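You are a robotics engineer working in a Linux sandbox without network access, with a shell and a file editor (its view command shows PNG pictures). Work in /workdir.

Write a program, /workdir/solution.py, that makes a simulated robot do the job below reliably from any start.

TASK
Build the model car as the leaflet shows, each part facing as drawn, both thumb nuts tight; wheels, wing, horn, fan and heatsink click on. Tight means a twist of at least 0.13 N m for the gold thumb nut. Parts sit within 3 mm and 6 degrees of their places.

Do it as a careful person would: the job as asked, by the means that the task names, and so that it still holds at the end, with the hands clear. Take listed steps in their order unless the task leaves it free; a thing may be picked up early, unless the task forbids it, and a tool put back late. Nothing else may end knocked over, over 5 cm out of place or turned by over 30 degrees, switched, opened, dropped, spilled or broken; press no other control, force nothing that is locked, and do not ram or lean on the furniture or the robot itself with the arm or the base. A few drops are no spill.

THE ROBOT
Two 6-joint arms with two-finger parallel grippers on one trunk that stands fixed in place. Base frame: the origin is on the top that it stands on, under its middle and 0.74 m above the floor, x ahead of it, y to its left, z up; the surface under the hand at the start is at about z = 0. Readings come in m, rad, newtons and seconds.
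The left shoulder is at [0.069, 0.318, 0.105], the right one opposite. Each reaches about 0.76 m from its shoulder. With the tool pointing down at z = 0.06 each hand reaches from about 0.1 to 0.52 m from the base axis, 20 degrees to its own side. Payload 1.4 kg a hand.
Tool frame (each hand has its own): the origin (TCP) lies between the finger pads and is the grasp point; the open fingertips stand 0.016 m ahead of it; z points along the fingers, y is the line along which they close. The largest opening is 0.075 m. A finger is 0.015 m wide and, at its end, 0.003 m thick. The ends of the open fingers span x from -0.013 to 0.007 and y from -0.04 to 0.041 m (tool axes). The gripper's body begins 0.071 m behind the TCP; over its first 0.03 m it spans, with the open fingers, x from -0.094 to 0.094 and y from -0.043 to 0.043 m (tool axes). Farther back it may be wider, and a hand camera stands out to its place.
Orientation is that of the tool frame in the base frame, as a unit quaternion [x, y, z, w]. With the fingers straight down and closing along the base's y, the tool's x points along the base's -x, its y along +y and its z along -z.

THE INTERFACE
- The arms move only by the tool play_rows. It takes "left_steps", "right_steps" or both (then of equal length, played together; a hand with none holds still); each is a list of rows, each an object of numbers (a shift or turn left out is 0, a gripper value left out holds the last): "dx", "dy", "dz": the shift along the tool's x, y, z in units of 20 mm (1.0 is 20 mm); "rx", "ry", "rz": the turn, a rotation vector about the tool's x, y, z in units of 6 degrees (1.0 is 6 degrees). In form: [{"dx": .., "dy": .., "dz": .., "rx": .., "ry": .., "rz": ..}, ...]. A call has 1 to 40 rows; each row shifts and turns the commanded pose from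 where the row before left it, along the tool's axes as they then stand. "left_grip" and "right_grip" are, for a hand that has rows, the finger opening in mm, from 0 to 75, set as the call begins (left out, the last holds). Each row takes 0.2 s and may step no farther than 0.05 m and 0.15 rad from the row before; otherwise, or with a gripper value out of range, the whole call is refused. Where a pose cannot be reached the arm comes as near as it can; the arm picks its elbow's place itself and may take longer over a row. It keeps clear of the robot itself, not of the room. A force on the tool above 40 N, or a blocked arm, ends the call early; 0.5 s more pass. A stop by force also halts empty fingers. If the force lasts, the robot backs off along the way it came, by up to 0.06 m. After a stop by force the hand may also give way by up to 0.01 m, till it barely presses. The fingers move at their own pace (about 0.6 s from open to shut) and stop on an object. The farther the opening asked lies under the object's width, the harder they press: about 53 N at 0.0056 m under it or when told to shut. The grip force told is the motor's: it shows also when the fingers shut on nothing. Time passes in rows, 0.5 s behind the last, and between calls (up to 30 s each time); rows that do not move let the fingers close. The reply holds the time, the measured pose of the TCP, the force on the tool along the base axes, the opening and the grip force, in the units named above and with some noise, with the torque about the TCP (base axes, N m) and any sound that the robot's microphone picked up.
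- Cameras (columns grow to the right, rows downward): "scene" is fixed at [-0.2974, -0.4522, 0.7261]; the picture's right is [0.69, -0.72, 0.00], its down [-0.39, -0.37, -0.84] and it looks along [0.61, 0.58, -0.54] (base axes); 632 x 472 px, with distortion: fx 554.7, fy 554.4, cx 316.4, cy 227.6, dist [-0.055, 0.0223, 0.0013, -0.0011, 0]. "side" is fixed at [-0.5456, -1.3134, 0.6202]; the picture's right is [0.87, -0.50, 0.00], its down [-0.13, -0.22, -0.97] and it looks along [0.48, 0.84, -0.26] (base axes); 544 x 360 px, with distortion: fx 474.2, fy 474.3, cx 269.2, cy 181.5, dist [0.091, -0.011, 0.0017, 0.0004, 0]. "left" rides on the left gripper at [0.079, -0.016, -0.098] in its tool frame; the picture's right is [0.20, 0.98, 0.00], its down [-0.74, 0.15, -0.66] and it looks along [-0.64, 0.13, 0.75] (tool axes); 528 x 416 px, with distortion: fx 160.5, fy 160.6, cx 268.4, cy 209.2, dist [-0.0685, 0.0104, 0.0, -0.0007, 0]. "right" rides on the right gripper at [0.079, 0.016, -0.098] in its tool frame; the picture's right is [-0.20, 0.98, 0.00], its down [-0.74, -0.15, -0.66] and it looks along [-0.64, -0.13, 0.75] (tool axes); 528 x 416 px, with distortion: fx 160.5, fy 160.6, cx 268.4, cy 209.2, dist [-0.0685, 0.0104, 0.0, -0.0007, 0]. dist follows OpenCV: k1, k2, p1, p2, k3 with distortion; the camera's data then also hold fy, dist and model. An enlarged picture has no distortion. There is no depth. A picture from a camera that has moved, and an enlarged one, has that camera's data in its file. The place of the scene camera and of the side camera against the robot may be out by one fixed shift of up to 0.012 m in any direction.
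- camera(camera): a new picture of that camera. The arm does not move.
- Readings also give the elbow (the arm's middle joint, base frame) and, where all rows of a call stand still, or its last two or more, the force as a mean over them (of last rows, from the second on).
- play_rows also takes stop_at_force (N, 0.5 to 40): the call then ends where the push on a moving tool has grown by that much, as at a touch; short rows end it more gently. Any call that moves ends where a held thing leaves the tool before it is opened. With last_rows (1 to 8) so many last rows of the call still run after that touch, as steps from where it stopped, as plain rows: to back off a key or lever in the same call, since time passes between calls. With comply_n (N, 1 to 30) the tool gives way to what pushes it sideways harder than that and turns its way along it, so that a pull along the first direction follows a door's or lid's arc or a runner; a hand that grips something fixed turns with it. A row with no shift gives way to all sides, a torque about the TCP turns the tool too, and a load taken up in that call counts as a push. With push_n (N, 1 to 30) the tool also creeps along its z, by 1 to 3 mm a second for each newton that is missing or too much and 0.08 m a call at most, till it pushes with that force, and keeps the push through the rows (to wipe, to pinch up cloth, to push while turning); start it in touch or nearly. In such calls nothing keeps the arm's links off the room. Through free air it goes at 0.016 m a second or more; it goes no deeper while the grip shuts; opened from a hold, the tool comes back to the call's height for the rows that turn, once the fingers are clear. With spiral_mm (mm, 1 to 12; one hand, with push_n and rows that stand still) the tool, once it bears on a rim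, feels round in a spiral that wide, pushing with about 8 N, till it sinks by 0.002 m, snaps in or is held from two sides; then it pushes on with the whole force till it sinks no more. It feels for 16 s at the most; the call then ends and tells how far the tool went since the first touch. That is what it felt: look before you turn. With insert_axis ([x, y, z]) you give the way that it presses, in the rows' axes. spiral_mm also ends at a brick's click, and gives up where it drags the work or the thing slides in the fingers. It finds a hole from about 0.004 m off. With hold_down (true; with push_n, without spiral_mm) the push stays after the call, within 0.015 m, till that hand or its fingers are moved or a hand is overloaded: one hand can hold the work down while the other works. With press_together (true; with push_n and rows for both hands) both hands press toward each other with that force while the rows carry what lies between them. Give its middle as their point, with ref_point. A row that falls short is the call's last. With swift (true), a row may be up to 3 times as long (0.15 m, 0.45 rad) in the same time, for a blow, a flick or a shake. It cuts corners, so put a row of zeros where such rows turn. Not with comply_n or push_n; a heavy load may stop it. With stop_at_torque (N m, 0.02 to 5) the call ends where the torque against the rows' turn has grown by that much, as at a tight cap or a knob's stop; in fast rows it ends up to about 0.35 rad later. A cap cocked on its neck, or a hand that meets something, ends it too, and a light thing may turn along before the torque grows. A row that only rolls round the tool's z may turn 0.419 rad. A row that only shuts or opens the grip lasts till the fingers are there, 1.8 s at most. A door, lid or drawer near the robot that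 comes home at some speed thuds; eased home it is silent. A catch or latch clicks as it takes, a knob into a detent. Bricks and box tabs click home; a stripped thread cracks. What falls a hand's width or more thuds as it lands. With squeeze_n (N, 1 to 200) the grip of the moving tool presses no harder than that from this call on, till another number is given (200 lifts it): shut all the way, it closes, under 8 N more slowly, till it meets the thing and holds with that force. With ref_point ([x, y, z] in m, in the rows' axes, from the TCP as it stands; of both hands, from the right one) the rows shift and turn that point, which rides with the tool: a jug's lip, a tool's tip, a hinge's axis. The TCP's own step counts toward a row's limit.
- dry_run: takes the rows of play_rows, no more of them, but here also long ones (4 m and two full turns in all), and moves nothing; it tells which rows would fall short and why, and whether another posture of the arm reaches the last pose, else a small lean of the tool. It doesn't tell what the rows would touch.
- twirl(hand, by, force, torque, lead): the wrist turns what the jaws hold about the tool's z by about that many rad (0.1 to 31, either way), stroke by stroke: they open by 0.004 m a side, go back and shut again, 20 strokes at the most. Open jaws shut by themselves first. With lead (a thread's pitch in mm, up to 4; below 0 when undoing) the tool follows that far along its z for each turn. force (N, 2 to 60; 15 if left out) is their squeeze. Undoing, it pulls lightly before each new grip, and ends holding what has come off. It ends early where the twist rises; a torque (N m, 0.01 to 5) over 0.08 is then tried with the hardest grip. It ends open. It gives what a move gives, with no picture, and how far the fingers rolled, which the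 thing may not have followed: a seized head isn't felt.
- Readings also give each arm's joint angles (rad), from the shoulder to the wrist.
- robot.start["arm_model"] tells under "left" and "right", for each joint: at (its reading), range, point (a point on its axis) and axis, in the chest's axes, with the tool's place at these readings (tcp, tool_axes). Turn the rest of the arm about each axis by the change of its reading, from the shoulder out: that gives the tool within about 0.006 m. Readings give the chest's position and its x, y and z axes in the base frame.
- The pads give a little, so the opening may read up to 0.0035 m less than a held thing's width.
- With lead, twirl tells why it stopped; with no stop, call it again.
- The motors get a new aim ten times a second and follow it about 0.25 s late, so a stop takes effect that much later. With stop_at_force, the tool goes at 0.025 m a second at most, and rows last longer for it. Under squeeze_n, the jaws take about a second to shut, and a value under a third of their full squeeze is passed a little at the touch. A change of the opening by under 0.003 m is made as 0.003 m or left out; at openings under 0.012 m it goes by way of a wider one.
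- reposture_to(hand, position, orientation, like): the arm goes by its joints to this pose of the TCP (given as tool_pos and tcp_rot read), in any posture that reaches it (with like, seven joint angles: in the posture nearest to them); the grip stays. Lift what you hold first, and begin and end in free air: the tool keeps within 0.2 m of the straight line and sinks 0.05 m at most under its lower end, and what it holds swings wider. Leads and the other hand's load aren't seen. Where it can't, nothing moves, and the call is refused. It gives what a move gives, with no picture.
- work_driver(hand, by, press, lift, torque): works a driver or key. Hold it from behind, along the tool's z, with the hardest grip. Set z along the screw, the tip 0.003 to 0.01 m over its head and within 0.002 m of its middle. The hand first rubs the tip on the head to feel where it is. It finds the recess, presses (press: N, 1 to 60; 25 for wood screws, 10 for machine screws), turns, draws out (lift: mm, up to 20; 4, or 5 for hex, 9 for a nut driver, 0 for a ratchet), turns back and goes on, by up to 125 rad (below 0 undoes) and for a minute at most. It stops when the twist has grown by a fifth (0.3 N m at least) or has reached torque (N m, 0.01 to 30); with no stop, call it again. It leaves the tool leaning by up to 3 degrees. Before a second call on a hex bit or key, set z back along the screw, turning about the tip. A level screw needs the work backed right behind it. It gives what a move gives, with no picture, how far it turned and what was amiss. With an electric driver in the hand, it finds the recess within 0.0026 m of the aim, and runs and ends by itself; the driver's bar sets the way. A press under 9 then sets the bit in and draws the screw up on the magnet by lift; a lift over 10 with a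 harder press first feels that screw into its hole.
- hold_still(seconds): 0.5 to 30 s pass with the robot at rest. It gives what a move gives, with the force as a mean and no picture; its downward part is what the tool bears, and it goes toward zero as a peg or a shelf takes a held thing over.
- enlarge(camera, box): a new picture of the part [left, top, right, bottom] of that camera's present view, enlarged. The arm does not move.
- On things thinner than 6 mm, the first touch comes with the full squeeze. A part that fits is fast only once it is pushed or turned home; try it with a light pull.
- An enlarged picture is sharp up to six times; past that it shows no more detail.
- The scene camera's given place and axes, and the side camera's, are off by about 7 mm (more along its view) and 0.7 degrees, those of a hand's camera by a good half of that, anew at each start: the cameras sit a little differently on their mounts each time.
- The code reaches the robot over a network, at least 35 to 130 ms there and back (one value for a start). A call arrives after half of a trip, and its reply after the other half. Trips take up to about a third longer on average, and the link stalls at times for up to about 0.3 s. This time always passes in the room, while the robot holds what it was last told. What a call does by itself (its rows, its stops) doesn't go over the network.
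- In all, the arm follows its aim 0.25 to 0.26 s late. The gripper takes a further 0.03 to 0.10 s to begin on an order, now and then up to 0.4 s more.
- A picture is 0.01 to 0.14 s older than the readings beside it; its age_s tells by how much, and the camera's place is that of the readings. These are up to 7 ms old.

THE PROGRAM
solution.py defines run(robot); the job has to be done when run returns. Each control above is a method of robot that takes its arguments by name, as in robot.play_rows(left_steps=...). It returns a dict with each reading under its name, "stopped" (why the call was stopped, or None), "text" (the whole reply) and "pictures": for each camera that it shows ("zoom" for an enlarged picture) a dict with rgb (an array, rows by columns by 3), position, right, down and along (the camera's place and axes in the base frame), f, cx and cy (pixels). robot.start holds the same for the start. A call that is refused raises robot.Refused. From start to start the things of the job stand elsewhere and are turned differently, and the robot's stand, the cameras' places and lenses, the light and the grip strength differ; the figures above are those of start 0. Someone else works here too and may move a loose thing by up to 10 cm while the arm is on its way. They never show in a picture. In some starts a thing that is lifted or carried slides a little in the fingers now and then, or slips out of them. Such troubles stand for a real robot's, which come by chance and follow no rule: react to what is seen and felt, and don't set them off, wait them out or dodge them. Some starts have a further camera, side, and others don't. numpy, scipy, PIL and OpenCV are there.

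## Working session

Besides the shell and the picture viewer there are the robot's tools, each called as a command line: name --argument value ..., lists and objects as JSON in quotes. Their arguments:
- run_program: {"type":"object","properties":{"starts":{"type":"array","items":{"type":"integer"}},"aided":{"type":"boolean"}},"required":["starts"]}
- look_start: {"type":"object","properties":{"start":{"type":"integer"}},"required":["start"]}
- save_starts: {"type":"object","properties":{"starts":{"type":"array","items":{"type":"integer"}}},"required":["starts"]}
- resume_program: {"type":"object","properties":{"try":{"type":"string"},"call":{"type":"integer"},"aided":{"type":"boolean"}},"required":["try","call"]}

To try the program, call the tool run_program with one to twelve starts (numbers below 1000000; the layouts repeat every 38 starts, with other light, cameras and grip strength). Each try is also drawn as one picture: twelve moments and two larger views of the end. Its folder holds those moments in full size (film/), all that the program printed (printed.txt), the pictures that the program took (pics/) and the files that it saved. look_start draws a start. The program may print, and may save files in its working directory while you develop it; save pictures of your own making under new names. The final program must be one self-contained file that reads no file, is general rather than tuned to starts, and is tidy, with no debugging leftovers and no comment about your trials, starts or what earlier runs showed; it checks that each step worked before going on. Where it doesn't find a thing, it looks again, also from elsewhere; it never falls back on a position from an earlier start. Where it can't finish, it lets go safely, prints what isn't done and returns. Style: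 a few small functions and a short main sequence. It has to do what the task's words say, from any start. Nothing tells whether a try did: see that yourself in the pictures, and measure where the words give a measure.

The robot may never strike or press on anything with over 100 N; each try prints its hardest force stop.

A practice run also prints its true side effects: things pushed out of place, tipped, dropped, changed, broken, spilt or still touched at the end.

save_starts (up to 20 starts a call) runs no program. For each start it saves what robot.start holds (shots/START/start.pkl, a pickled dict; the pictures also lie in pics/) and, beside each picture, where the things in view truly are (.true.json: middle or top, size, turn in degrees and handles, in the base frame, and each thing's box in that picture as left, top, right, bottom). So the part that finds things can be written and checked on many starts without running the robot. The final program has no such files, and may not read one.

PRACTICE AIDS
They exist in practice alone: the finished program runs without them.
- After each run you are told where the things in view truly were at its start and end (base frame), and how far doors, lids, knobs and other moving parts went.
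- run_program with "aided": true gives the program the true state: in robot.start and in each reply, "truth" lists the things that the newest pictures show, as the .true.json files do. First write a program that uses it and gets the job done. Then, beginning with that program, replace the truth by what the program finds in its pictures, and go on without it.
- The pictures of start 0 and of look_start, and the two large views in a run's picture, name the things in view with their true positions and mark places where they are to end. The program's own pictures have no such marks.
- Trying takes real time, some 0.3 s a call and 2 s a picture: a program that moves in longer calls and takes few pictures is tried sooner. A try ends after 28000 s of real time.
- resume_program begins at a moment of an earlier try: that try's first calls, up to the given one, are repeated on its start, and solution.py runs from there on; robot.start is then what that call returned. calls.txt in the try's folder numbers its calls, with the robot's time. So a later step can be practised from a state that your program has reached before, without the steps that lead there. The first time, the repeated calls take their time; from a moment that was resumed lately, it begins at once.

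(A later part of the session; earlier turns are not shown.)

run_program --starts '[228,229,230,231,232,233,234,235,236,237,238,239]'

```text
start 228: the program ran to its end; ended at 2282 s after 1660 calls; force stops 0; side effects: none; picture: runs/049_start228/film.png
truly, at the start (base frame, m): car motor middle [0.17, 0.039, 0.022], turned -103.0 degrees; steering servo middle [0.493, 0.254, 0.017], turned -130.0 degrees; yellow receiver middle [0.176, 0.287, 0.009], turned 139.0 degrees; green speed controller middle [0.3, 0.454, 0.012], turned -92.0 degrees; hardcase battery middle [0.259, 0.048, 0.012], turned -89.0 degrees; battery strap middle [0.245, 0.23, 0.012], turned -90.0 degrees; front bumper middle [0.075, 0.486, 0.008], turned 56.0 degrees; body post middle [0.475, 0.59, 0.04], turned -90.0 degrees; body post middle [0.475, 0.54, 0.04], turned -90.0 degrees; aerial tube middle [0.474, 0.487, 0.061], turned -90.0 degrees; motor heatsink middle [0.477, -0.203, 0.009], turned -142.0 degrees; steering horn middle [0.474, 0.4, 0.006], turned 89.0 degrees; cooling fan middle [0.543, 0.563, 0.006], turned 17.0 degrees; gold thumb nut middle [0.123, 0.357, 0.007], turned -25.0 degrees; gold thumb nut middle [0.409, 0.444, 0.007], turned -63.0 degrees; rear wing middle [0.339, -0.066, 0.011], turned 3.0 degrees
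truly, at the end (base frame, m): car motor middle [0.289, 0.461, 0.022], turned -39.0 degrees; steering servo middle [0.42, 0.298, 0.05], turned -89.0 degrees; yellow receiver middle [0.42, 0.244, 0.042], turned 90.0 degrees; green speed controller middle [0.42, 0.188, 0.045], turned 90.0 degrees; hardcase battery middle [0.362, 0.223, 0.045], turned -90.0 degrees; battery strap middle [0.361, 0.223, 0.059], turned -90.0 degrees; front bumper middle [0.389, 0.394, 0.041], turned -90.0 degrees; body post middle [0.359, 0.39, 0.068], turned -104.0 degrees; body post middle [0.419, 0.39, 0.068], turned -103.0 degrees; aerial tube middle [0.438, 0.146, 0.089], turned -129.0 degrees; motor heatsink middle [0.477, -0.203, 0.009], turned -142.0 degrees; steering horn middle [0.412, 0.308, 0.067], turned -89.0 degrees; cooling fan middle [0.42, 0.188, 0.059], turned 0.0 degrees; gold thumb nut middle [0.362, 0.282, 0.068], turned 146.0 degrees; gold thumb nut middle [0.362, 0.164, 0.068], turned 73.0 degrees; rear wing middle [0.39, 0.037, 0.107], turned -89.0 degrees

start 229: the program ran to its end; ended at 2195 s after 1878 calls; force stops 0; side effects: none; picture: runs/049_start229/film.png
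truly, at the start (base frame, m): car motor middle [0.208, -0.336, 0.022], turned -119.0 degrees; steering servo middle [0.259, 0.186, 0.017], turned 25.0 degrees; yellow receiver middle [0.183, 0.033, 0.009], turned 114.0 degrees; green speed controller middle [0.3, 0.25, 0.012], turned -128.0 degrees; hardcase battery middle [0.228, -0.127, 0.012], turned -153.0 degrees; battery strap middle [0.245, 0.03, 0.012], turned -90.0 degrees; front bumper middle [0.555, 0.418, 0.008], turned -162.0 degrees; body post middle [0.475, 0.34, 0.04], turned -90.0 degrees; aerial tube middle [0.474, 0.287, 0.061], turned -90.0 degrees; motor heatsink middle [0.278, -0.218, 0.009], turned 143.0 degrees; steering horn middle [0.219, 0.317, 0.006], turned -121.0 degrees; cooling fan middle [0.257, 0.426, 0.006], turned 78.0 degrees; gold thumb nut middle [0.401, 0.368, 0.007], turned -107.0 degrees; gold thumb nut middle [0.324, 0.46, 0.007], turned 168.0 degrees; rear wing middle [0.366, -0.295, 0.011], turned 6.0 degrees; car wheel middle [0.44, -0.261, 0.034], turned -90.0 degrees
truly, at the end (base frame, m): car motor middle [0.385, -0.095, 0.055], turned -90.0 degrees; steering servo middle [0.421, 0.098, 0.05], turned -90.0 degrees; yellow receiver middle [0.421, 0.045, 0.042], turned -90.0 degrees; green speed controller middle [0.421, -0.012, 0.045], turned -90.0 degrees; hardcase battery middle [0.362, 0.023, 0.045], turned -90.0 degrees; battery strap middle [0.362, 0.024, 0.059], turned -90.0 degrees; front bumper middle [0.39, 0.195, 0.041], turned -90.0 degrees; body post middle [0.36, 0.191, 0.068], turned -120.0 degrees; body post middle [0.42, 0.191, 0.068], turned -105.0 degrees; aerial tube middle [0.437, -0.051, 0.089], turned -136.0 degrees; motor heatsink middle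 [0.393, -0.095, 0.08], turned 90.0 degrees; steering horn middle [0.413, 0.108, 0.067], turned -90.0 degrees; cooling fan middle [0.421, -0.012, 0.059], turned 0.0 degrees; gold thumb nut middle [0.362, 0.083, 0.068], turned -8.0 degrees; rear wing middle [0.158, -0.026, 0.011], turned -3.0 degrees; car wheel middle [0.313, 0.143, 0.054], turned -90.0 degrees

start 230: the program ran to its end; ended at 1494 s after 1233 calls; force stops 0; side effects: car aerial is still touched; picture: runs/049_start230/film.png
truly, at the start (base frame, m): car motor middle [0.214, -0.172, 0.022], turned 158.0 degrees; steering servo middle [0.333, 0.409, 0.017], turned 177.0 degrees; yellow receiver middle [0.34, 0.475, 0.009], turned -48.0 degrees; green speed controller middle [0.299, 0.349, 0.012], turned 94.0 degrees; hardcase battery middle [0.14, -0.053, 0.012], turned 38.0 degrees; battery strap middle [0.245, 0.03, 0.012], turned -90.0 degrees; front bumper middle [0.559, 0.403, 0.008], turned -156.0 degrees; body post middle [0.475, 0.39, 0.04], turned -90.0 degrees; body post middle [0.475, 0.34, 0.04], turned -90.0 degrees; aerial tube middle [0.474, 0.287, 0.061], turned -90.0 degrees; motor heatsink middle [0.503, -0.035, 0.009], turned 124.0 degrees; steering horn middle [0.289, 0.256, 0.006], turned 112.0 degrees; cooling fan middle [0.25, 0.141, 0.006], turned 10.0 degrees; gold thumb nut middle [0.112, 0.122, 0.007], turned 42.0 degrees; gold thumb nut middle [0.183, 0.065, 0.007], turned -40.0 degrees; rear wing middle [0.256, -0.358, 0.011], turned 80.0 degrees
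truly, at the end (base frame, m): car motor middle [0.383, -0.095, 0.055], turned -90.0 degrees; steering servo middle [0.421, 0.099, 0.05], turned -90.0 degrees; yellow receiver middle [0.421, 0.044, 0.042], turned -90.0 degrees; green speed controller middle [0.421, -0.012, 0.045], turned 90.0 degrees; hardcase battery middle [0.362, 0.024, 0.045], turned 90.0 degrees; battery strap middle [0.362, 0.024, 0.059], turned -91.0 degrees; front bumper middle [0.392, 0.195, 0.041], turned -90.0 degrees; body post middle [0.475, 0.39, 0.04], turned -90.0 degrees; body post middle [0.475, 0.34, 0.04], turned -90.0 degrees; aerial tube middle [0.253, 0.297, 0.455], turned -91.0 degrees; motor heatsink middle [0.391, -0.095, 0.08], turned 89.0 degrees; steering horn middle [0.413, 0.109, 0.067], turned -90.0 degrees; cooling fan middle [0.421, -0.012, 0.059], turned -90.0 degrees; gold thumb nut middle [0.362, 0.083, 0.068], turned 145.0 degrees; gold thumb nut middle [0.362, -0.035, 0.068], turned -123.0 degrees; rear wing middle [0.389, -0.162, 0.107], turned -90.0 degrees

start 231: the program ran to its end; ended at 2233 s after 2012 calls; force stops 0; side effects: none; picture: runs/049_start231/film.png
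truly, at the start (base frame, m): car motor middle [0.164, -0.159, 0.022], turned 29.0 degrees; steering servo middle [0.299, -0.022, 0.017], turned 84.0 degrees; yellow receiver middle [0.443, 0.379, 0.009], turned 71.0 degrees; green speed controller middle [0.081, 0.133, 0.012], turned 83.0 degrees; hardcase battery middle [0.23, -0.308, 0.012], turned -1.0 degrees; battery strap middle [0.245, -0.07, 0.012], turned -90.0 degrees; front bumper middle [0.332, 0.314, 0.008], turned 12.0 degrees; body post middle [0.475, 0.29, 0.04], turned -90.0 degrees; body post middle [0.475, 0.24, 0.04], turned -90.0 degrees; aerial tube middle [0.474, 0.187, 0.061], turned -90.0 degrees; motor heatsink middle [0.466, -0.259, 0.009], turned -58.0 degrees; steering horn middle [0.548, 0.321, 0.006], turned 118.0 degrees; cooling fan middle [0.521, 0.373, 0.006], turned 112.0 degrees; gold thumb nut middle [0.274, 0.122, 0.007], turned 160.0 degrees; gold thumb nut middle [0.323, 0.124, 0.007], turned -104.0 degrees; rear wing middle [0.232, -0.425, 0.011], turned -63.0 degrees
truly, at the end (base frame, m): car motor middle [0.384, -0.198, 0.055], turned -90.0 degrees; steering servo middle [0.421, -0.005, 0.05], turned -90.0 degrees; yellow receiver middle [0.421, -0.059, 0.042], turned -90.0 degrees; green speed controller middle [0.421, -0.112, 0.048], turned 90.0 degrees; hardcase battery middle [0.363, -0.079, 0.045], turned 90.0 degrees; battery strap middle [0.363, -0.079, 0.059], turned -90.0 degrees; front bumper middle [0.39, 0.092, 0.041], turned -90.0 degrees; body post middle [0.36, 0.088, 0.068], turned -135.0 degrees; body post middle [0.42, 0.088, 0.068], turned -165.0 degrees; aerial tube middle [0.474, -0.187, 0.023], turned -158.0 degrees; motor heatsink middle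 [0.392, -0.198, 0.08], turned 90.0 degrees; steering horn middle [0.413, 0.005, 0.067], turned -90.0 degrees; cooling fan middle [0.421, -0.114, 0.062], turned 0.0 degrees; gold thumb nut middle [0.363, -0.138, 0.068], turned 29.0 degrees; gold thumb nut middle [0.363, -0.02, 0.068], turned -156.0 degrees; rear wing middle [0.391, -0.265, 0.107], turned -89.0 degrees

start 232: the program ran to its end; ended at 2576 s after 2145 calls; force stops 0; side effects: none; picture: runs/049_start232/film.png
truly, at the start (base frame, m): car motor middle [0.117, -0.075, 0.022], turned 170.0 degrees; steering servo middle [0.383, 0.616, 0.017], turned -28.0 degrees; green speed controller middle [0.637, 0.48, 0.012], turned 90.0 degrees; hardcase battery middle [0.103, 0.076, 0.012], turned -163.0 degrees; battery strap middle [0.245, 0.23, 0.012], turned -90.0 degrees; front bumper middle [0.191, 0.655, 0.008], turned -138.0 degrees; body post middle [0.475, 0.59, 0.04], turned -90.0 degrees; body post middle [0.475, 0.54, 0.04], turned -90.0 degrees; aerial tube middle [0.474, 0.487, 0.061], turned -90.0 degrees; motor heatsink middle [0.345, 0.11, 0.009], turned -72.0 degrees; steering horn middle [0.34, 0.548, 0.006], turned -39.0 degrees; cooling fan middle [0.426, 0.7, 0.006], turned 119.0 degrees; gold thumb nut middle [0.498, 0.432, 0.007], turned 159.0 degrees; rear wing middle [0.321, -0.192, 0.011], turned -117.0 degrees; car wheel middle [0.44, -0.061, 0.034], turned -90.0 degrees; car wheel middle [0.52, -0.061, 0.034], turned -90.0 degrees
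truly, at the end (base frame, m): car motor middle [0.385, 0.105, 0.055], turned -90.0 degrees; steering servo middle [0.421, 0.298, 0.05], turned -90.0 degrees; yellow receiver middle [0.421, 0.244, 0.042], turned 90.0 degrees; green speed controller middle [0.422, 0.188, 0.045], turned -89.0 degrees; hardcase battery middle [0.363, 0.223, 0.045], turned -90.0 degrees; battery strap middle [0.362, 0.223, 0.059], turned -90.0 degrees; front bumper middle [0.39, 0.395, 0.041], turned -90.0 degrees; body post middle [0.36, 0.39, 0.068], turned -105.0 degrees; body post middle [0.42, 0.391, 0.068], turned -105.0 degrees; aerial tube middle [0.436, 0.146, 0.089], turned -130.0 degrees; motor heatsink middle [0.393, 0.105, 0.08], turned -90.0 degrees; steering horn middle [0.413, 0.308, 0.067], turned -89.0 degrees; cooling fan middle [0.422, 0.188, 0.059], turned 1.0 degrees; gold thumb nut middle [0.362, 0.283, 0.068], turned 74.0 degrees; gold thumb nut middle [0.363, 0.165, 0.068], turned 130.0 degrees; rear wing middle [0.377, -0.039, 0.015], turned -51.0 degrees

start 233: the program ran to its end; ended at 2180 s after 1765 calls; force stops 0; side effects: none; picture: runs/049_start233/film.png
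truly, at the start (base frame, m): car motor middle [0.214, 0.172, 0.022], turned -11.0 degrees; steering servo middle [0.082, 0.483, 0.017], turned 31.0 degrees; yellow receiver middle [0.21, 0.531, 0.009], turned 80.0 degrees; green speed controller middle [0.355, 0.554, 0.012], turned 29.0 degrees; hardcase battery middle [0.336, 0.15, 0.012], turned 109.0 degrees; battery strap middle [0.245, 0.33, 0.012], turned -90.0 degrees; front bumper middle [0.198, 0.712, 0.008], turned 127.0 degrees; body post middle [0.475, 0.69, 0.04], turned -90.0 degrees; body post middle [0.475, 0.64, 0.04], turned -90.0 degrees; aerial tube middle [0.474, 0.587, 0.061], turned -90.0 degrees; motor heatsink middle [0.217, 0.007, 0.009], turned 89.0 degrees; steering horn middle [0.335, 0.704, 0.006], turned 53.0 degrees; cooling fan middle [0.398, 0.714, 0.006], turned -67.0 degrees; gold thumb nut middle [0.251, 0.433, 0.007], turned 108.0 degrees; rear wing middle [0.365, -0.039, 0.011], turned -14.0 degrees; car wheel middle [0.44, 0.039, 0.034], turned -90.0 degrees
truly, at the end (base frame, m): car motor middle [0.384, 0.205, 0.055], turned -90.0 degrees; steering servo middle [0.421, 0.398, 0.05], turned -90.0 degrees; yellow receiver middle [0.421, 0.344, 0.042], turned 90.0 degrees; green speed controller middle [0.421, 0.288, 0.045], turned -90.0 degrees; hardcase battery middle [0.362, 0.324, 0.045], turned -90.0 degrees; battery strap middle [0.362, 0.324, 0.059], turned -90.0 degrees; front bumper middle [0.391, 0.495, 0.041], turned -90.0 degrees; body post middle [0.361, 0.491, 0.068], turned -106.0 degrees; body post middle [0.421, 0.491, 0.068], turned -105.0 degrees; aerial tube middle [0.434, 0.247, 0.089], turned -120.0 degrees; motor heatsink middle [0.392, 0.205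, 0.08], turned 89.0 degrees; steering horn middle [0.413, 0.408, 0.067], turned -89.0 degrees; cooling fan middle [0.421, 0.288, 0.059], turned -90.0 degrees; gold thumb nut middle [0.362, 0.265, 0.068], turned 108.0 degrees; gold thumb nut middle [0.362, 0.383, 0.068], turned 112.0 degrees; rear wing middle [0.39, 0.138, 0.107], turned -90.0 degrees

start 234: the program ran to its end; ended at 2079 s after 1738 calls; force stops 0; side effects: none; picture: runs/049_start234/film.png
truly, at the start (base frame, m): car motor middle [0.153, -0.189, 0.022], turned -46.0 degrees; steering servo middle [0.275, 0.366, 0.017], turned 27.0 degrees; yellow receiver middle [0.259, 0.449, 0.009], turned -137.0 degrees; green speed controller middle [0.224, 0.562, 0.012], turned 137.0 degrees; hardcase battery middle [0.117, 0.114, 0.012], turned 148.0 degrees; battery strap middle [0.245, 0.13, 0.012], turned -90.0 degrees; front bumper middle [0.368, 0.427, 0.008], turned -163.0 degrees; body post middle [0.475, 0.49, 0.04], turned -90.0 degrees; body post middle [0.475, 0.44, 0.04], turned -90.0 degrees; aerial tube middle [0.474, 0.387, 0.061], turned -90.0 degrees; motor heatsink middle [0.491, -0.321, 0.009], turned -113.0 degrees; steering horn middle [0.236, 0.257, 0.006], turned -95.0 degrees; cooling fan middle [0.382, 0.326, 0.006], turned 42.0 degrees; gold thumb nut middle [0.322, 0.559, 0.007], turned 40.0 degrees; gold thumb nut middle [0.611, 0.402, 0.007], turned 10.0 degrees; rear wing middle [0.294, -0.056, 0.011], turned 180.0 degrees
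truly, at the end (base frame, m): car motor middle [0.384, 0.005, 0.055], turned -90.0 degrees; steering servo middle [0.421, 0.2, 0.05], turned -89.0 degrees; yellow receiver middle [0.421, 0.145, 0.042], turned 90.0 degrees; green speed controller middle [0.422, 0.089, 0.045], turned 90.0 degrees; hardcase battery middle [0.362, 0.124, 0.045], turned 90.0 degrees; battery strap middle [0.362, 0.124, 0.059], turned -89.0 degrees; front bumper middle [0.388, 0.296, 0.041], turned -89.0 degrees; body post middle [0.359, 0.291, 0.068], turned -118.0 degrees; body post middle [0.419, 0.291, 0.068], turned -105.0 degrees; aerial tube middle [0.437, 0.05, 0.089], turned -139.0 degrees; motor heatsink middle [0.392, 0.006, 0.08], turned -90.0 degrees; steering horn middle [0.412, 0.21, 0.067], turned -89.0 degrees; cooling fan middle [0.422, 0.089, 0.059], turned 0.0 degrees; gold thumb nut middle [0.362, 0.065, 0.068], turned -94.0 degrees; gold thumb nut middle [0.362, 0.183, 0.068], turned 153.0 degrees; rear wing middle [0.391, -0.061, 0.107], turned -90.0 degrees

start 235: the program ran to its end; ended at 2201 s after 1762 calls; force stops 0; side effects: none; picture: runs/049_start235/film.png
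truly, at the start (base frame, m): car motor middle [0.147, 0.077, 0.022], turned -7.0 degrees; steering servo middle [0.126, 0.009, 0.017], turned 172.0 degrees; yellow receiver middle [0.363, 0.197, 0.009], turned 107.0 degrees; green speed controller middle [0.295, 0.266, 0.012], turned -146.0 degrees; hardcase battery middle [0.14, -0.144, 0.012], turned -130.0 degrees; battery strap middle [0.245, 0.03, 0.012], turned -90.0 degrees; front bumper middle [0.143, 0.417, 0.008], turned 45.0 degrees; body post middle [0.475, 0.39, 0.04], turned -90.0 degrees; body post middle [0.475, 0.34, 0.04], turned -90.0 degrees; aerial tube middle [0.474, 0.287, 0.061], turned -90.0 degrees; steering horn middle [0.313, -0.013, 0.006], turned -170.0 degrees; cooling fan middle [0.511, 0.46, 0.006], turned 129.0 degrees; gold thumb nut middle [0.54, 0.382, 0.007], turned 50.0 degrees; gold thumb nut middle [0.284, 0.452, 0.007], turned -164.0 degrees; rear wing middle [0.287, -0.202, 0.011], turned -109.0 degrees; car wheel middle [0.44, -0.261, 0.034], turned -90.0 degrees
truly, at the end (base frame, m): car motor middle [0.385, -0.096, 0.055], turned -90.0 degrees; steering servo middle [0.421, 0.098, 0.05], turned -90.0 degrees; yellow receiver middle [0.421, 0.044, 0.042], turned 90.0 degrees; green speed controller middle [0.421, -0.012, 0.045], turned -90.0 degrees; hardcase battery middle [0.362, 0.022, 0.045], turned -90.0 degrees; battery strap middle [0.362, 0.023, 0.059], turned -90.0 degrees; front bumper middle [0.389, 0.194, 0.041], turned -90.0 degrees; body post middle [0.359, 0.19, 0.068], turned -119.0 degrees; body post middle [0.419, 0.19, 0.068], turned -104.0 degrees; aerial tube middle [0.437, -0.055, 0.089], turned -135.0 degrees; motor heatsink middle [0.393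, -0.096, 0.08], turned 90.0 degrees; steering horn middle [0.413, 0.108, 0.067], turned -90.0 degrees; cooling fan middle [0.421, -0.012, 0.059], turned 90.0 degrees; gold thumb nut middle [0.362, -0.036, 0.068], turned 152.0 degrees; gold thumb nut middle [0.362, 0.082, 0.068], turned 74.0 degrees; rear wing middle [0.391, -0.163, 0.107], turned -89.0 degrees

start 236: the program ran to its end; ended at 2157 s after 1548 calls; force stops 0; side effects: none; picture: runs/049_start236/film.png
truly, at the start (base frame, m): car motor middle [0.178, 0.063, 0.022], turned 83.0 degrees; steering servo middle [0.241, 0.552, 0.017], turned 48.0 degrees; yellow receiver middle [0.576, 0.658, 0.009], turned -55.0 degrees; hardcase battery middle [0.167, 0.178, 0.012], turned -168.0 degrees; battery strap middle [0.245, 0.38, 0.012], turned -90.0 degrees; front bumper middle [0.314, 0.836, 0.008], turned -88.0 degrees; body post middle [0.475, 0.74, 0.04], turned -90.0 degrees; body post middle [0.475, 0.69, 0.04], turned -90.0 degrees; aerial tube middle [0.474, 0.637, 0.061], turned -90.0 degrees; motor heatsink middle [0.219, 0.274, 0.009], turned -77.0 degrees; cooling fan middle [0.155, 0.644, 0.006], turned 49.0 degrees; gold thumb nut middle [0.375, 0.728, 0.007], turned -171.0 degrees; rear wing middle [0.448, 0.216, 0.011], turned 178.0 degrees; car wheel middle [0.44, 0.089, 0.034], turned -90.0 degrees; car wheel middle [0.52, 0.089, 0.034], turned -90.0 degrees; car wheel middle [0.44, 0.021, 0.034], turned -90.0 degrees
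truly, at the end (base frame, m): car motor middle [0.383, 0.254, 0.055], turned -91.0 degrees; steering servo middle [0.421, 0.448, 0.05], turned -90.0 degrees; yellow receiver middle [0.421, 0.394, 0.042], turned 89.0 degrees; green speed controller middle [0.42, 0.337, 0.045], turned -90.0 degrees; hardcase battery middle [0.362, 0.373, 0.045], turned -90.0 degrees; battery strap middle [0.362, 0.374, 0.059], turned -90.0 degrees; front bumper middle [0.391, 0.544, 0.041], turned -90.0 degrees; body post middle [0.475, 0.74, 0.04], turned -90.0 degrees; body post middle [0.475, 0.69, 0.04], turned -90.0 degrees; aerial tube middle [0.474, 0.637, 0.061], turned -90.0 degrees; motor heatsink middle [0.219, 0.274, 0.009], turned -77.0 degrees; steering horn middle [0.414, 0.458, 0.067], turned -90.0 degrees; cooling fan middle [0.42, 0.337, 0.059], turned -90.0 degrees; gold thumb nut middle [0.362, 0.432, 0.068], turned -114.0 degrees; gold thumb nut middle [0.362, 0.314, 0.068], turned 11.0 degrees; rear wing middle [0.389, 0.187, 0.108], turned -91.0 degrees

start 237: the program ran to its end; ended at 1212 s after 1034 calls; force stops 0; side effects: car nut1 is still touched; picture: runs/049_start237/film.png
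truly, at the start (base frame, m): car motor middle [0.284, -0.12, 0.022], turned 75.0 degrees; steering servo middle [0.284, 0.429, 0.017], turned 173.0 degrees; yellow receiver middle [0.505, 0.728, 0.009], turned 6.0 degrees; green speed controller middle [0.314, 0.53, 0.012], turned -33.0 degrees; hardcase battery middle [0.128, 0.099, 0.012], turned -69.0 degrees; battery strap middle [0.245, 0.28, 0.012], turned -90.0 degrees; front bumper middle [0.577, 0.572, 0.008], turned 180.0 degrees; body post middle [0.475, 0.64, 0.04], turned -90.0 degrees; body post middle [0.475, 0.59, 0.04], turned -90.0 degrees; aerial tube middle [0.474, 0.537, 0.061], turned -90.0 degrees; motor heatsink middle [0.387, -0.13, 0.009], turned -29.0 degrees; steering horn middle [0.392, 0.663, 0.006], turned -165.0 degrees; cooling fan middle [0.243, 0.732, 0.006], turned 110.0 degrees; gold thumb nut middle [0.415, 0.524, 0.007], turned 6.0 degrees; gold thumb nut middle [0.335, 0.464, 0.007], turned -76.0 degrees; rear wing middle [0.353, 0.047, 0.011], turned 172.0 degrees
truly, at the end (base frame, m): car motor middle [0.384, 0.155, 0.055], turned -90.0 degrees; steering servo middle [0.42, 0.349, 0.05], turned -90.0 degrees; yellow receiver middle [0.42, 0.294, 0.042], turned -90.0 degrees; green speed controller middle [0.421, 0.239, 0.045], turned -90.0 degrees; hardcase battery middle [0.362, 0.273, 0.045], turned -90.0 degrees; battery strap middle [0.361, 0.273, 0.059], turned -90.0 degrees; front bumper middle [0.391, 0.445, 0.041], turned -90.0 degrees; body post middle [0.475, 0.64, 0.04], turned -90.0 degrees; body post middle [0.475, 0.59, 0.04], turned -90.0 degrees; aerial tube middle [0.474, 0.537, 0.061], turned -90.0 degrees; motor heatsink middle [0.392, 0.155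, 0.08], turned 90.0 degrees; steering horn middle [0.412, 0.359, 0.067], turned -89.0 degrees; cooling fan middle [0.421, 0.239, 0.06], turned 0.0 degrees; gold thumb nut middle [0.362, 0.333, 0.068], turned 132.0 degrees; gold thumb nut middle [0.27, 0.295, 0.426], turned 128.0 degrees; rear wing middle [0.353, 0.047, 0.011], turned 172.0 degrees

start 238: the program ran to its end; ended at 1272 s after 991 calls; force stops 0; side effects: car motor is still touched; picture: runs/049_start238/film.png
truly, at the start (base frame, m): car motor middle [0.14, 0.04, 0.022], turned 103.0 degrees; steering servo middle [0.255, 0.61, 0.017], turned 108.0 degrees; yellow receiver middle [0.583, 0.83, 0.009], turned 66.0 degrees; green speed controller middle [0.436, 0.877, 0.012], turned 24.0 degrees; hardcase battery middle [0.287, 0.275, 0.012], turned -31.0 degrees; battery strap middle [0.245, 0.43, 0.012], turned -90.0 degrees; body post middle [0.475, 0.79, 0.04], turned -90.0 degrees; body post middle [0.475, 0.74, 0.04], turned -90.0 degrees; aerial tube middle [0.474, 0.687, 0.061], turned -90.0 degrees; motor heatsink middle [0.181, 0.239, 0.009], turned 168.0 degrees; cooling fan middle [0.372, 0.794, 0.006], turned 140.0 degrees; gold thumb nut middle [0.539, 0.729, 0.007], turned -25.0 degrees; gold thumb nut middle [0.189, 0.382, 0.007], turned -109.0 degrees; rear wing middle [0.267, 0.081, 0.011], turned 138.0 degrees; car wheel middle [0.44, 0.139, 0.034], turned -90.0 degrees; car wheel middle [0.52, 0.139, 0.034], turned -90.0 degrees
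truly, at the end (base frame, m): car motor middle [0.282, 0.305, 0.405], turned 172.0 degrees; steering servo middle [0.421, 0.498, 0.05], turned -90.0 degrees; yellow receiver middle [0.565, 0.738, 0.009], turned 41.0 degrees; green speed controller middle [0.421, 0.388, 0.045], turned 90.0 degrees; hardcase battery middle [0.287, 0.275, 0.012], turned -31.0 degrees; battery strap middle [0.242, 0.428, 0.012], turned -90.0 degrees; front bumper middle [0.261, 0.641, 0.008], turned -134.0 degrees; body post middle [0.475, 0.79, 0.04], turned -90.0 degrees; body post middle [0.475, 0.74, 0.04], turned -90.0 degrees; aerial tube middle [0.474, 0.687, 0.061], turned -90.0 degrees; motor heatsink middle [0.181, 0.239, 0.009], turned 168.0 degrees; steering horn middle [0.151, 0.57, 0.006], turned -151.0 degrees; cooling fan middle [0.207, -0.028, 0.006], turned -4.0 degrees; gold thumb nut middle [0.506, 0.6, 0.007], turned -30.0 degrees; gold thumb nut middle [0.189, 0.382, 0.007], turned -109.0 degrees; rear wing middle [0.267, 0.081, 0.011], turned 138.0 degrees

start 239: the program ran to its end; ended at 1764 s after 1517 calls; force stops 0; side effects: none; picture: runs/049_start239/film.png
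truly, at the start (base frame, m): car motor middle [0.308, -0.015, 0.022], turned -70.0 degrees; steering servo middle [0.181, 0.365, 0.017], turned 88.0 degrees; yellow receiver middle [0.105, 0.472, 0.009], turned 164.0 degrees; green speed controller middle [0.328, 0.5, 0.012], turned 98.0 degrees; hardcase battery middle [0.142, 0.13, 0.012], turned 77.0 degrees; battery strap middle [0.245, 0.23, 0.012], turned -90.0 degrees; front bumper middle [0.398, 0.483, 0.008], turned 10.0 degrees; body post middle [0.475, 0.59, 0.04], turned -90.0 degrees; body post middle [0.475, 0.54, 0.04], turned -90.0 degrees; aerial tube middle [0.474, 0.487, 0.061], turned -90.0 degrees; motor heatsink middle [0.153, -0.036, 0.009], turned 82.0 degrees; steering horn middle [0.204, 0.599, 0.006], turned -154.0 degrees; cooling fan middle [0.557, 0.568, 0.006], turned -76.0 degrees; gold thumb nut middle [0.281, 0.564, 0.007], turned -101.0 degrees; gold thumb nut middle [0.306, 0.291, 0.007], turned -117.0 degrees; rear wing middle [0.204, -0.168, 0.011], turned 138.0 degrees
truly, at the end (base frame, m): car motor middle [0.384, 0.105, 0.055], turned -90.0 degrees; steering servo middle [0.422, 0.299, 0.05], turned -90.0 degrees; yellow receiver middle [0.421, 0.244, 0.042], turned 90.0 degrees; green speed controller middle [0.421, 0.189, 0.045], turned -90.0 degrees; hardcase battery middle [0.362, 0.223, 0.045], turned 90.0 degrees; battery strap middle [0.362, 0.223, 0.059], turned -90.0 degrees; front bumper middle [0.391, 0.395, 0.041], turned -90.0 degrees; body post middle [0.36, 0.391, 0.068], turned -121.0 degrees; body post middle [0.42, 0.391, 0.068], turned -104.0 degrees; aerial tube middle [0.438, 0.151, 0.089], turned -131.0 degrees; motor heatsink middle [0.392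, 0.105, 0.08], turned 89.0 degrees; steering horn middle [0.414, 0.309, 0.067], turned -89.0 degrees; cooling fan middle [0.421, 0.189, 0.059], turned 180.0 degrees; gold thumb nut middle [0.363, 0.165, 0.068], turned 58.0 degrees; gold thumb nut middle [0.363, 0.283, 0.068], turned 175.0 degrees; rear wing middle [0.391, 0.038, 0.107], turned -90.0 degrees
```

```bash
cd /workdir; cat dev/sm dev/lg dev/at; for s in 228 229 230 231 232 233 234 235 236 237 238 239; do echo "== $s"; f=$(ls runs/049_start$s/*.txt | tr '\n' ' '); grep -h -E "TROUBLE|GIVEUP|END|CRASH|TIMEOUT" runs/049_start$s/log.txt | cut -c1-90 | awk '{k=$0; sub(/^[^A-Z]*/,"",k); if(k==p){n++} else {if(n>0) printf(" x%d",n+1); printf("\n%s",$0); n=0}; p=k} END{if(n>0) printf(" x%d",n+1); print ""}' | head -24; done
```

```text
#!/bin/bash
# sm batch : troubles and the end of these runs
for d in /workdir/runs/$1*; do echo "== $(basename $d) fitted $(grep -c FITTED $d/log.txt) $(tail -1 $d/log.txt | cut -c1-100)"
grep "TROUBLE\|GIVEUP\|Error\|MISSING\|REFUSED\|stopped in\|NOTE.*left the\|out of reach" $d/log.txt | grep -v "sank and bears" | sed 's/  */ /g; s/ t[0-9]* c[0-9]*\]/]/; s/TROUBLE //' | cut -c1-${W:-110} | uniq -f1 | head -${N:-8}; done
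#!/bin/bash
# lg [run] : log without the survey noise; X = more to leave out, N = lines, W = width
d=${1:-$(ls -d /workdir/runs/* | tail -1)}; [ -d "$d" ] || d=$(ls -d /workdir/runs/*$1* | tail -1)
grep -v "suspect\|\] view \|sight \|direct \|CMP\|${X:-in hand\|look }" $d/log.txt | sed 's/  */ /g; s/\[ /[/g; s/ t[0-9]* c[0-9]*\]/]/' | cut -c1-${W:-150} | sed -n "${F:-1},\$p" | head -${N:-60}
#!/bin/bash
# at run from to : log lines between these calls
d=$(ls -d /workdir/runs/*$1* | tail -1)
awk -v a=$2 -v b=$3 '{n=substr($1,2)+0} n>=a && n<=b' $d/log.txt | grep -v "stops so far" | grep -v "${X:-suspect\|\] view \|sight \|direct \|CMP}" | sed 's/  */ /g; s/\[ /[/g; s/ t[0-9]* c[0-9]*\]/]/; s/; the commanded pose.*\] F/ F/' | cut -c1-${W:-140} | head -${N:-50}
== 228

[319 t399 c60] CRASH Traceback (most recent call last):
[319 t399 c60] GIVEUP motor
[892 t1229 c93] TROUBLE the wing doesn't lie as it seemed to  x2
[1245 t1580 c119] TROUBLE the wheel has slipped out of the fingers 
[1389 t1807 c144] TROUBLE the hands can't get at the wheel  x2
[1658 t2276 c189] GIVEUP wheel
[1660 t2281 c189] END 17 bad 2 ['wheel']
== 229

[113 t141 c33] TROUBLE the bumper is not where it was 
[1052 t1342 c100] CRASH Traceback (most recent call last):
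[1052 t1342 c100] GIVEUP wing
[1405 t1691 c119] TROUBLE the right arm can't reach that far x4
[1662 t1953 c155] TROUBLE the wheel doesn't enter its seat
[1878 t2194 c181] END 20 bad 1 []
== 230

[201 t218 c51] TROUBLE the bumper sits badly in the fingers 
[280 t299 c61] CRASH Traceback (most recent call last):
[280 t299 c61] GIVEUP receiver
[1231 t1487 c136] CRASH Traceback (most recent call last):
[1231 t1487 c136] GIVEUP aerial
[1233 t1493 c136] END 13 bad 2 ['aerial']
== 231

[1562 t1802 c143] CRASH Traceback (most recent call last):
[1562 t1802 c143] GIVEUP aerial
[1582 t1824 c144] TROUBLE the fingers missed the body post 
[2012 t2232 c172] END 20 bad 1 []
== 232

[424 t588 c86] TROUBLE the fingers missed the fan 
[443 t603 c89] TROUBLE the fan is not where it was 
[458 t618 c93] TROUBLE the fan doesn't lie as it seemed to 
[1621 t2063 c238] TROUBLE the wing doesn't enter its seat
[1621 t2063 c238] CRASH Traceback (most recent call last):
[1621 t2063 c238] GIVEUP wing
[2145 t2575 c278] END 20 bad 1 []
== 233

[1758 t2168 c176] CRASH Traceback (most recent call last):
[1758 t2168 c176] GIVEUP wheel
[1765 t2179 c176] END 20 bad 1 []
== 234

[269 t350 c74] TROUBLE the motor is not where it was 
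[393 t476 c87] TROUBLE the fan doesn't lie as it seemed to 
[406 t484 c89] TROUBLE the fan is not where it was  x2
[1169 t1455 c153] TROUBLE no free way for the right arm
[1738 t2078 c202] END 20 bad 0 []
== 235

[637 t813 c129] TROUBLE the left arm can't reach that far x2
[910 t1086 c150] TROUBLE the bumper is not where it was 
[1533 t1950 c192] CRASH Traceback (most recent call last):
[1533 t1950 c192] GIVEUP aerial
[1760 t2167 c219] TROUBLE no grasp takes the wheel to its seat  x2
[1760 t2167 c234] GIVEUP wheel
[1762 t2201 c234] END 18 bad 2 ['wheel']
== 236

[174 t246 c42] TROUBLE the servo is not where it was 
[343 t438 c70] CRASH Traceback (most recent call last):
[343 t438 c70] GIVEUP motor
[763 t1032 c101] TROUBLE something is in the way of the left hand 
[938 t1332 c114] TROUBLE the wing doesn't lie as it seemed to 
[1546 t2152 c185] GIVEUP wing
[1548 t2156 c185] END 12 bad 2 ['wing']
== 237

[242 t253 c70] TROUBLE the motor is not where it was 
[564 t592 c125] CRASH Traceback (most recent call last):
[564 t592 c125] GIVEUP fan
[1032 t1206 c171] CRASH Traceback (most recent call last):
[1032 t1206 c171] GIVEUP thumb nut
[1034 t1211 c171] END 11 bad 2 ['thumb nut']
== 238

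[352 t433 c98] TROUBLE the hands can't get at the receiver 
[916 t1174 c230] CRASH Traceback (most recent call last):
[916 t1174 c230] GIVEUP receiver
[989 t1265 c245] CRASH Traceback (most recent call last):
[989 t1265 c245] GIVEUP motor
[991 t1272 c245] END 3 bad 2 ['motor']
== 239

[1444 t1687 c137] CRASH Traceback (most recent call last):
[1444 t1687 c137] GIVEUP wheel
[1517 t1764 c142] CRASH Traceback (most recent call last):
```

```bash
cd /workdir; for s in 228 229 230 231 232 233 235 236 237 238 239; do echo "== $s"; grep -h -E "^[A-Za-z.]*(Error|Refused|Exception)" runs/049_start$s/log.txt | cut -c1-250; done; grep -A32 CRASH runs/049_start228/log.txt | head -40 | cut -c1-160
```

```text
== 228
OverflowError: cannot convert float infinity to integer
== 229
OverflowError: cannot convert float infinity to integer
== 230
OverflowError: cannot convert float infinity to integer
OverflowError: cannot convert float infinity to integer
== 231
OverflowError: cannot convert float infinity to integer
== 232
OverflowError: cannot convert float infinity to integer
== 233
OverflowError: cannot convert float infinity to integer
== 235
OverflowError: cannot convert float infinity to integer
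== 236
OverflowError: cannot convert float infinity to integer
== 237
OverflowError: cannot convert float infinity to integer
OverflowError: cannot convert float infinity to integer
== 238
OverflowError: cannot convert float infinity to integer
OverflowError: cannot convert float infinity to integer
== 239
OverflowError: cannot convert float infinity to integer
[319 t399 c60] CRASH Traceback (most recent call last):
  File "/tmp/frozen/052100/devrun.py", line 28, in guard
    try: return f(*a)
                ~^^^^
  File "/tmp/frozen/052100/car.py", line 2214, in install
    persist(cell, part, False)
    ~~~~~~~^^^^^^^^^^^^^^^^^^^
  File "/tmp/frozen/052100/car.py", line 2197, in persist
    move(cell, part, aside)
    ~~~~^^^^^^^^^^^^^^^^^^^
  File "/tmp/frozen/052100/car.py", line 2055, in move
    return mount(cell, adapted(cell, hold)) if hold.seated else set_down(cell, hold)
                       ~~~~~~~^^^^^^^^^^^^
  File "/tmp/frozen/052100/car.py", line 2043, in adapted
    log("  adapted", np.array(gap(arm.grasp, hold.grasp)), costs.min(), costs.argmin(), overlap(part, arm.grasp))  #DEV
                                                                                        ~~~~~~~^^^^^^^^^^^^^^^^^
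  File "/tmp/frozen/052100/car.py", line 1580, in overlap
    return -clearance([(part.body, inv(grasp))], np.array([(3, 0, 11), (1, 0, 5)]), 0).min()
            ~~~~~~~~~^^^^^^^^^^^^^^^^^^^^^^^^^^^^^^^^^^^^^^^^^^^^^^^^^^^^^^^^^^^^^^^^^
  File "/tmp/frozen/052100/car.py", line 199, in clearance
    bounds = points.min(1, initial=np.inf), points.max(1, initial=-np.inf)
             ~~~~~~~~~~^^^^^^^^^^^^^^^^^^^
    return umr_minimum(a, axis, None, out, keepdims, initial, where)
OverflowError: cannot convert float infinity to integer

[319 t399 c60] GIVEUP motor
[321 t403 c60]   crept 3 {} moved [-0.28 -0.19 -0.1 ] F [0.2, 0.3, 2.3]
[325 t406 c61]   direct battery 3.54 ideal 3.05 [1.14 1.53]
[325 t406 c61]   plan battery left total 3.54 seat way [ 0.  0. 38.] width 46.0 tilt 0.0 skew 0.0 cost 3.54
[330 t408 c61]   sight left 0.65 tcp off [ 0.38 -0.62  0.42 -0.02  0.07  0.22]
[331 t408 c61]   look battery [0.57 0.57 0.49] [-0.76 -2.55 -0.06  0.16  0.04 -0.02] at [-131.11 -182.05   -0.06    0.07   -0.26 -178.85]
[337 t415 c61]   sight left 0.64 tcp off [ 0.39 -0.29  0.3  -0.    0.09 -0.11]
```

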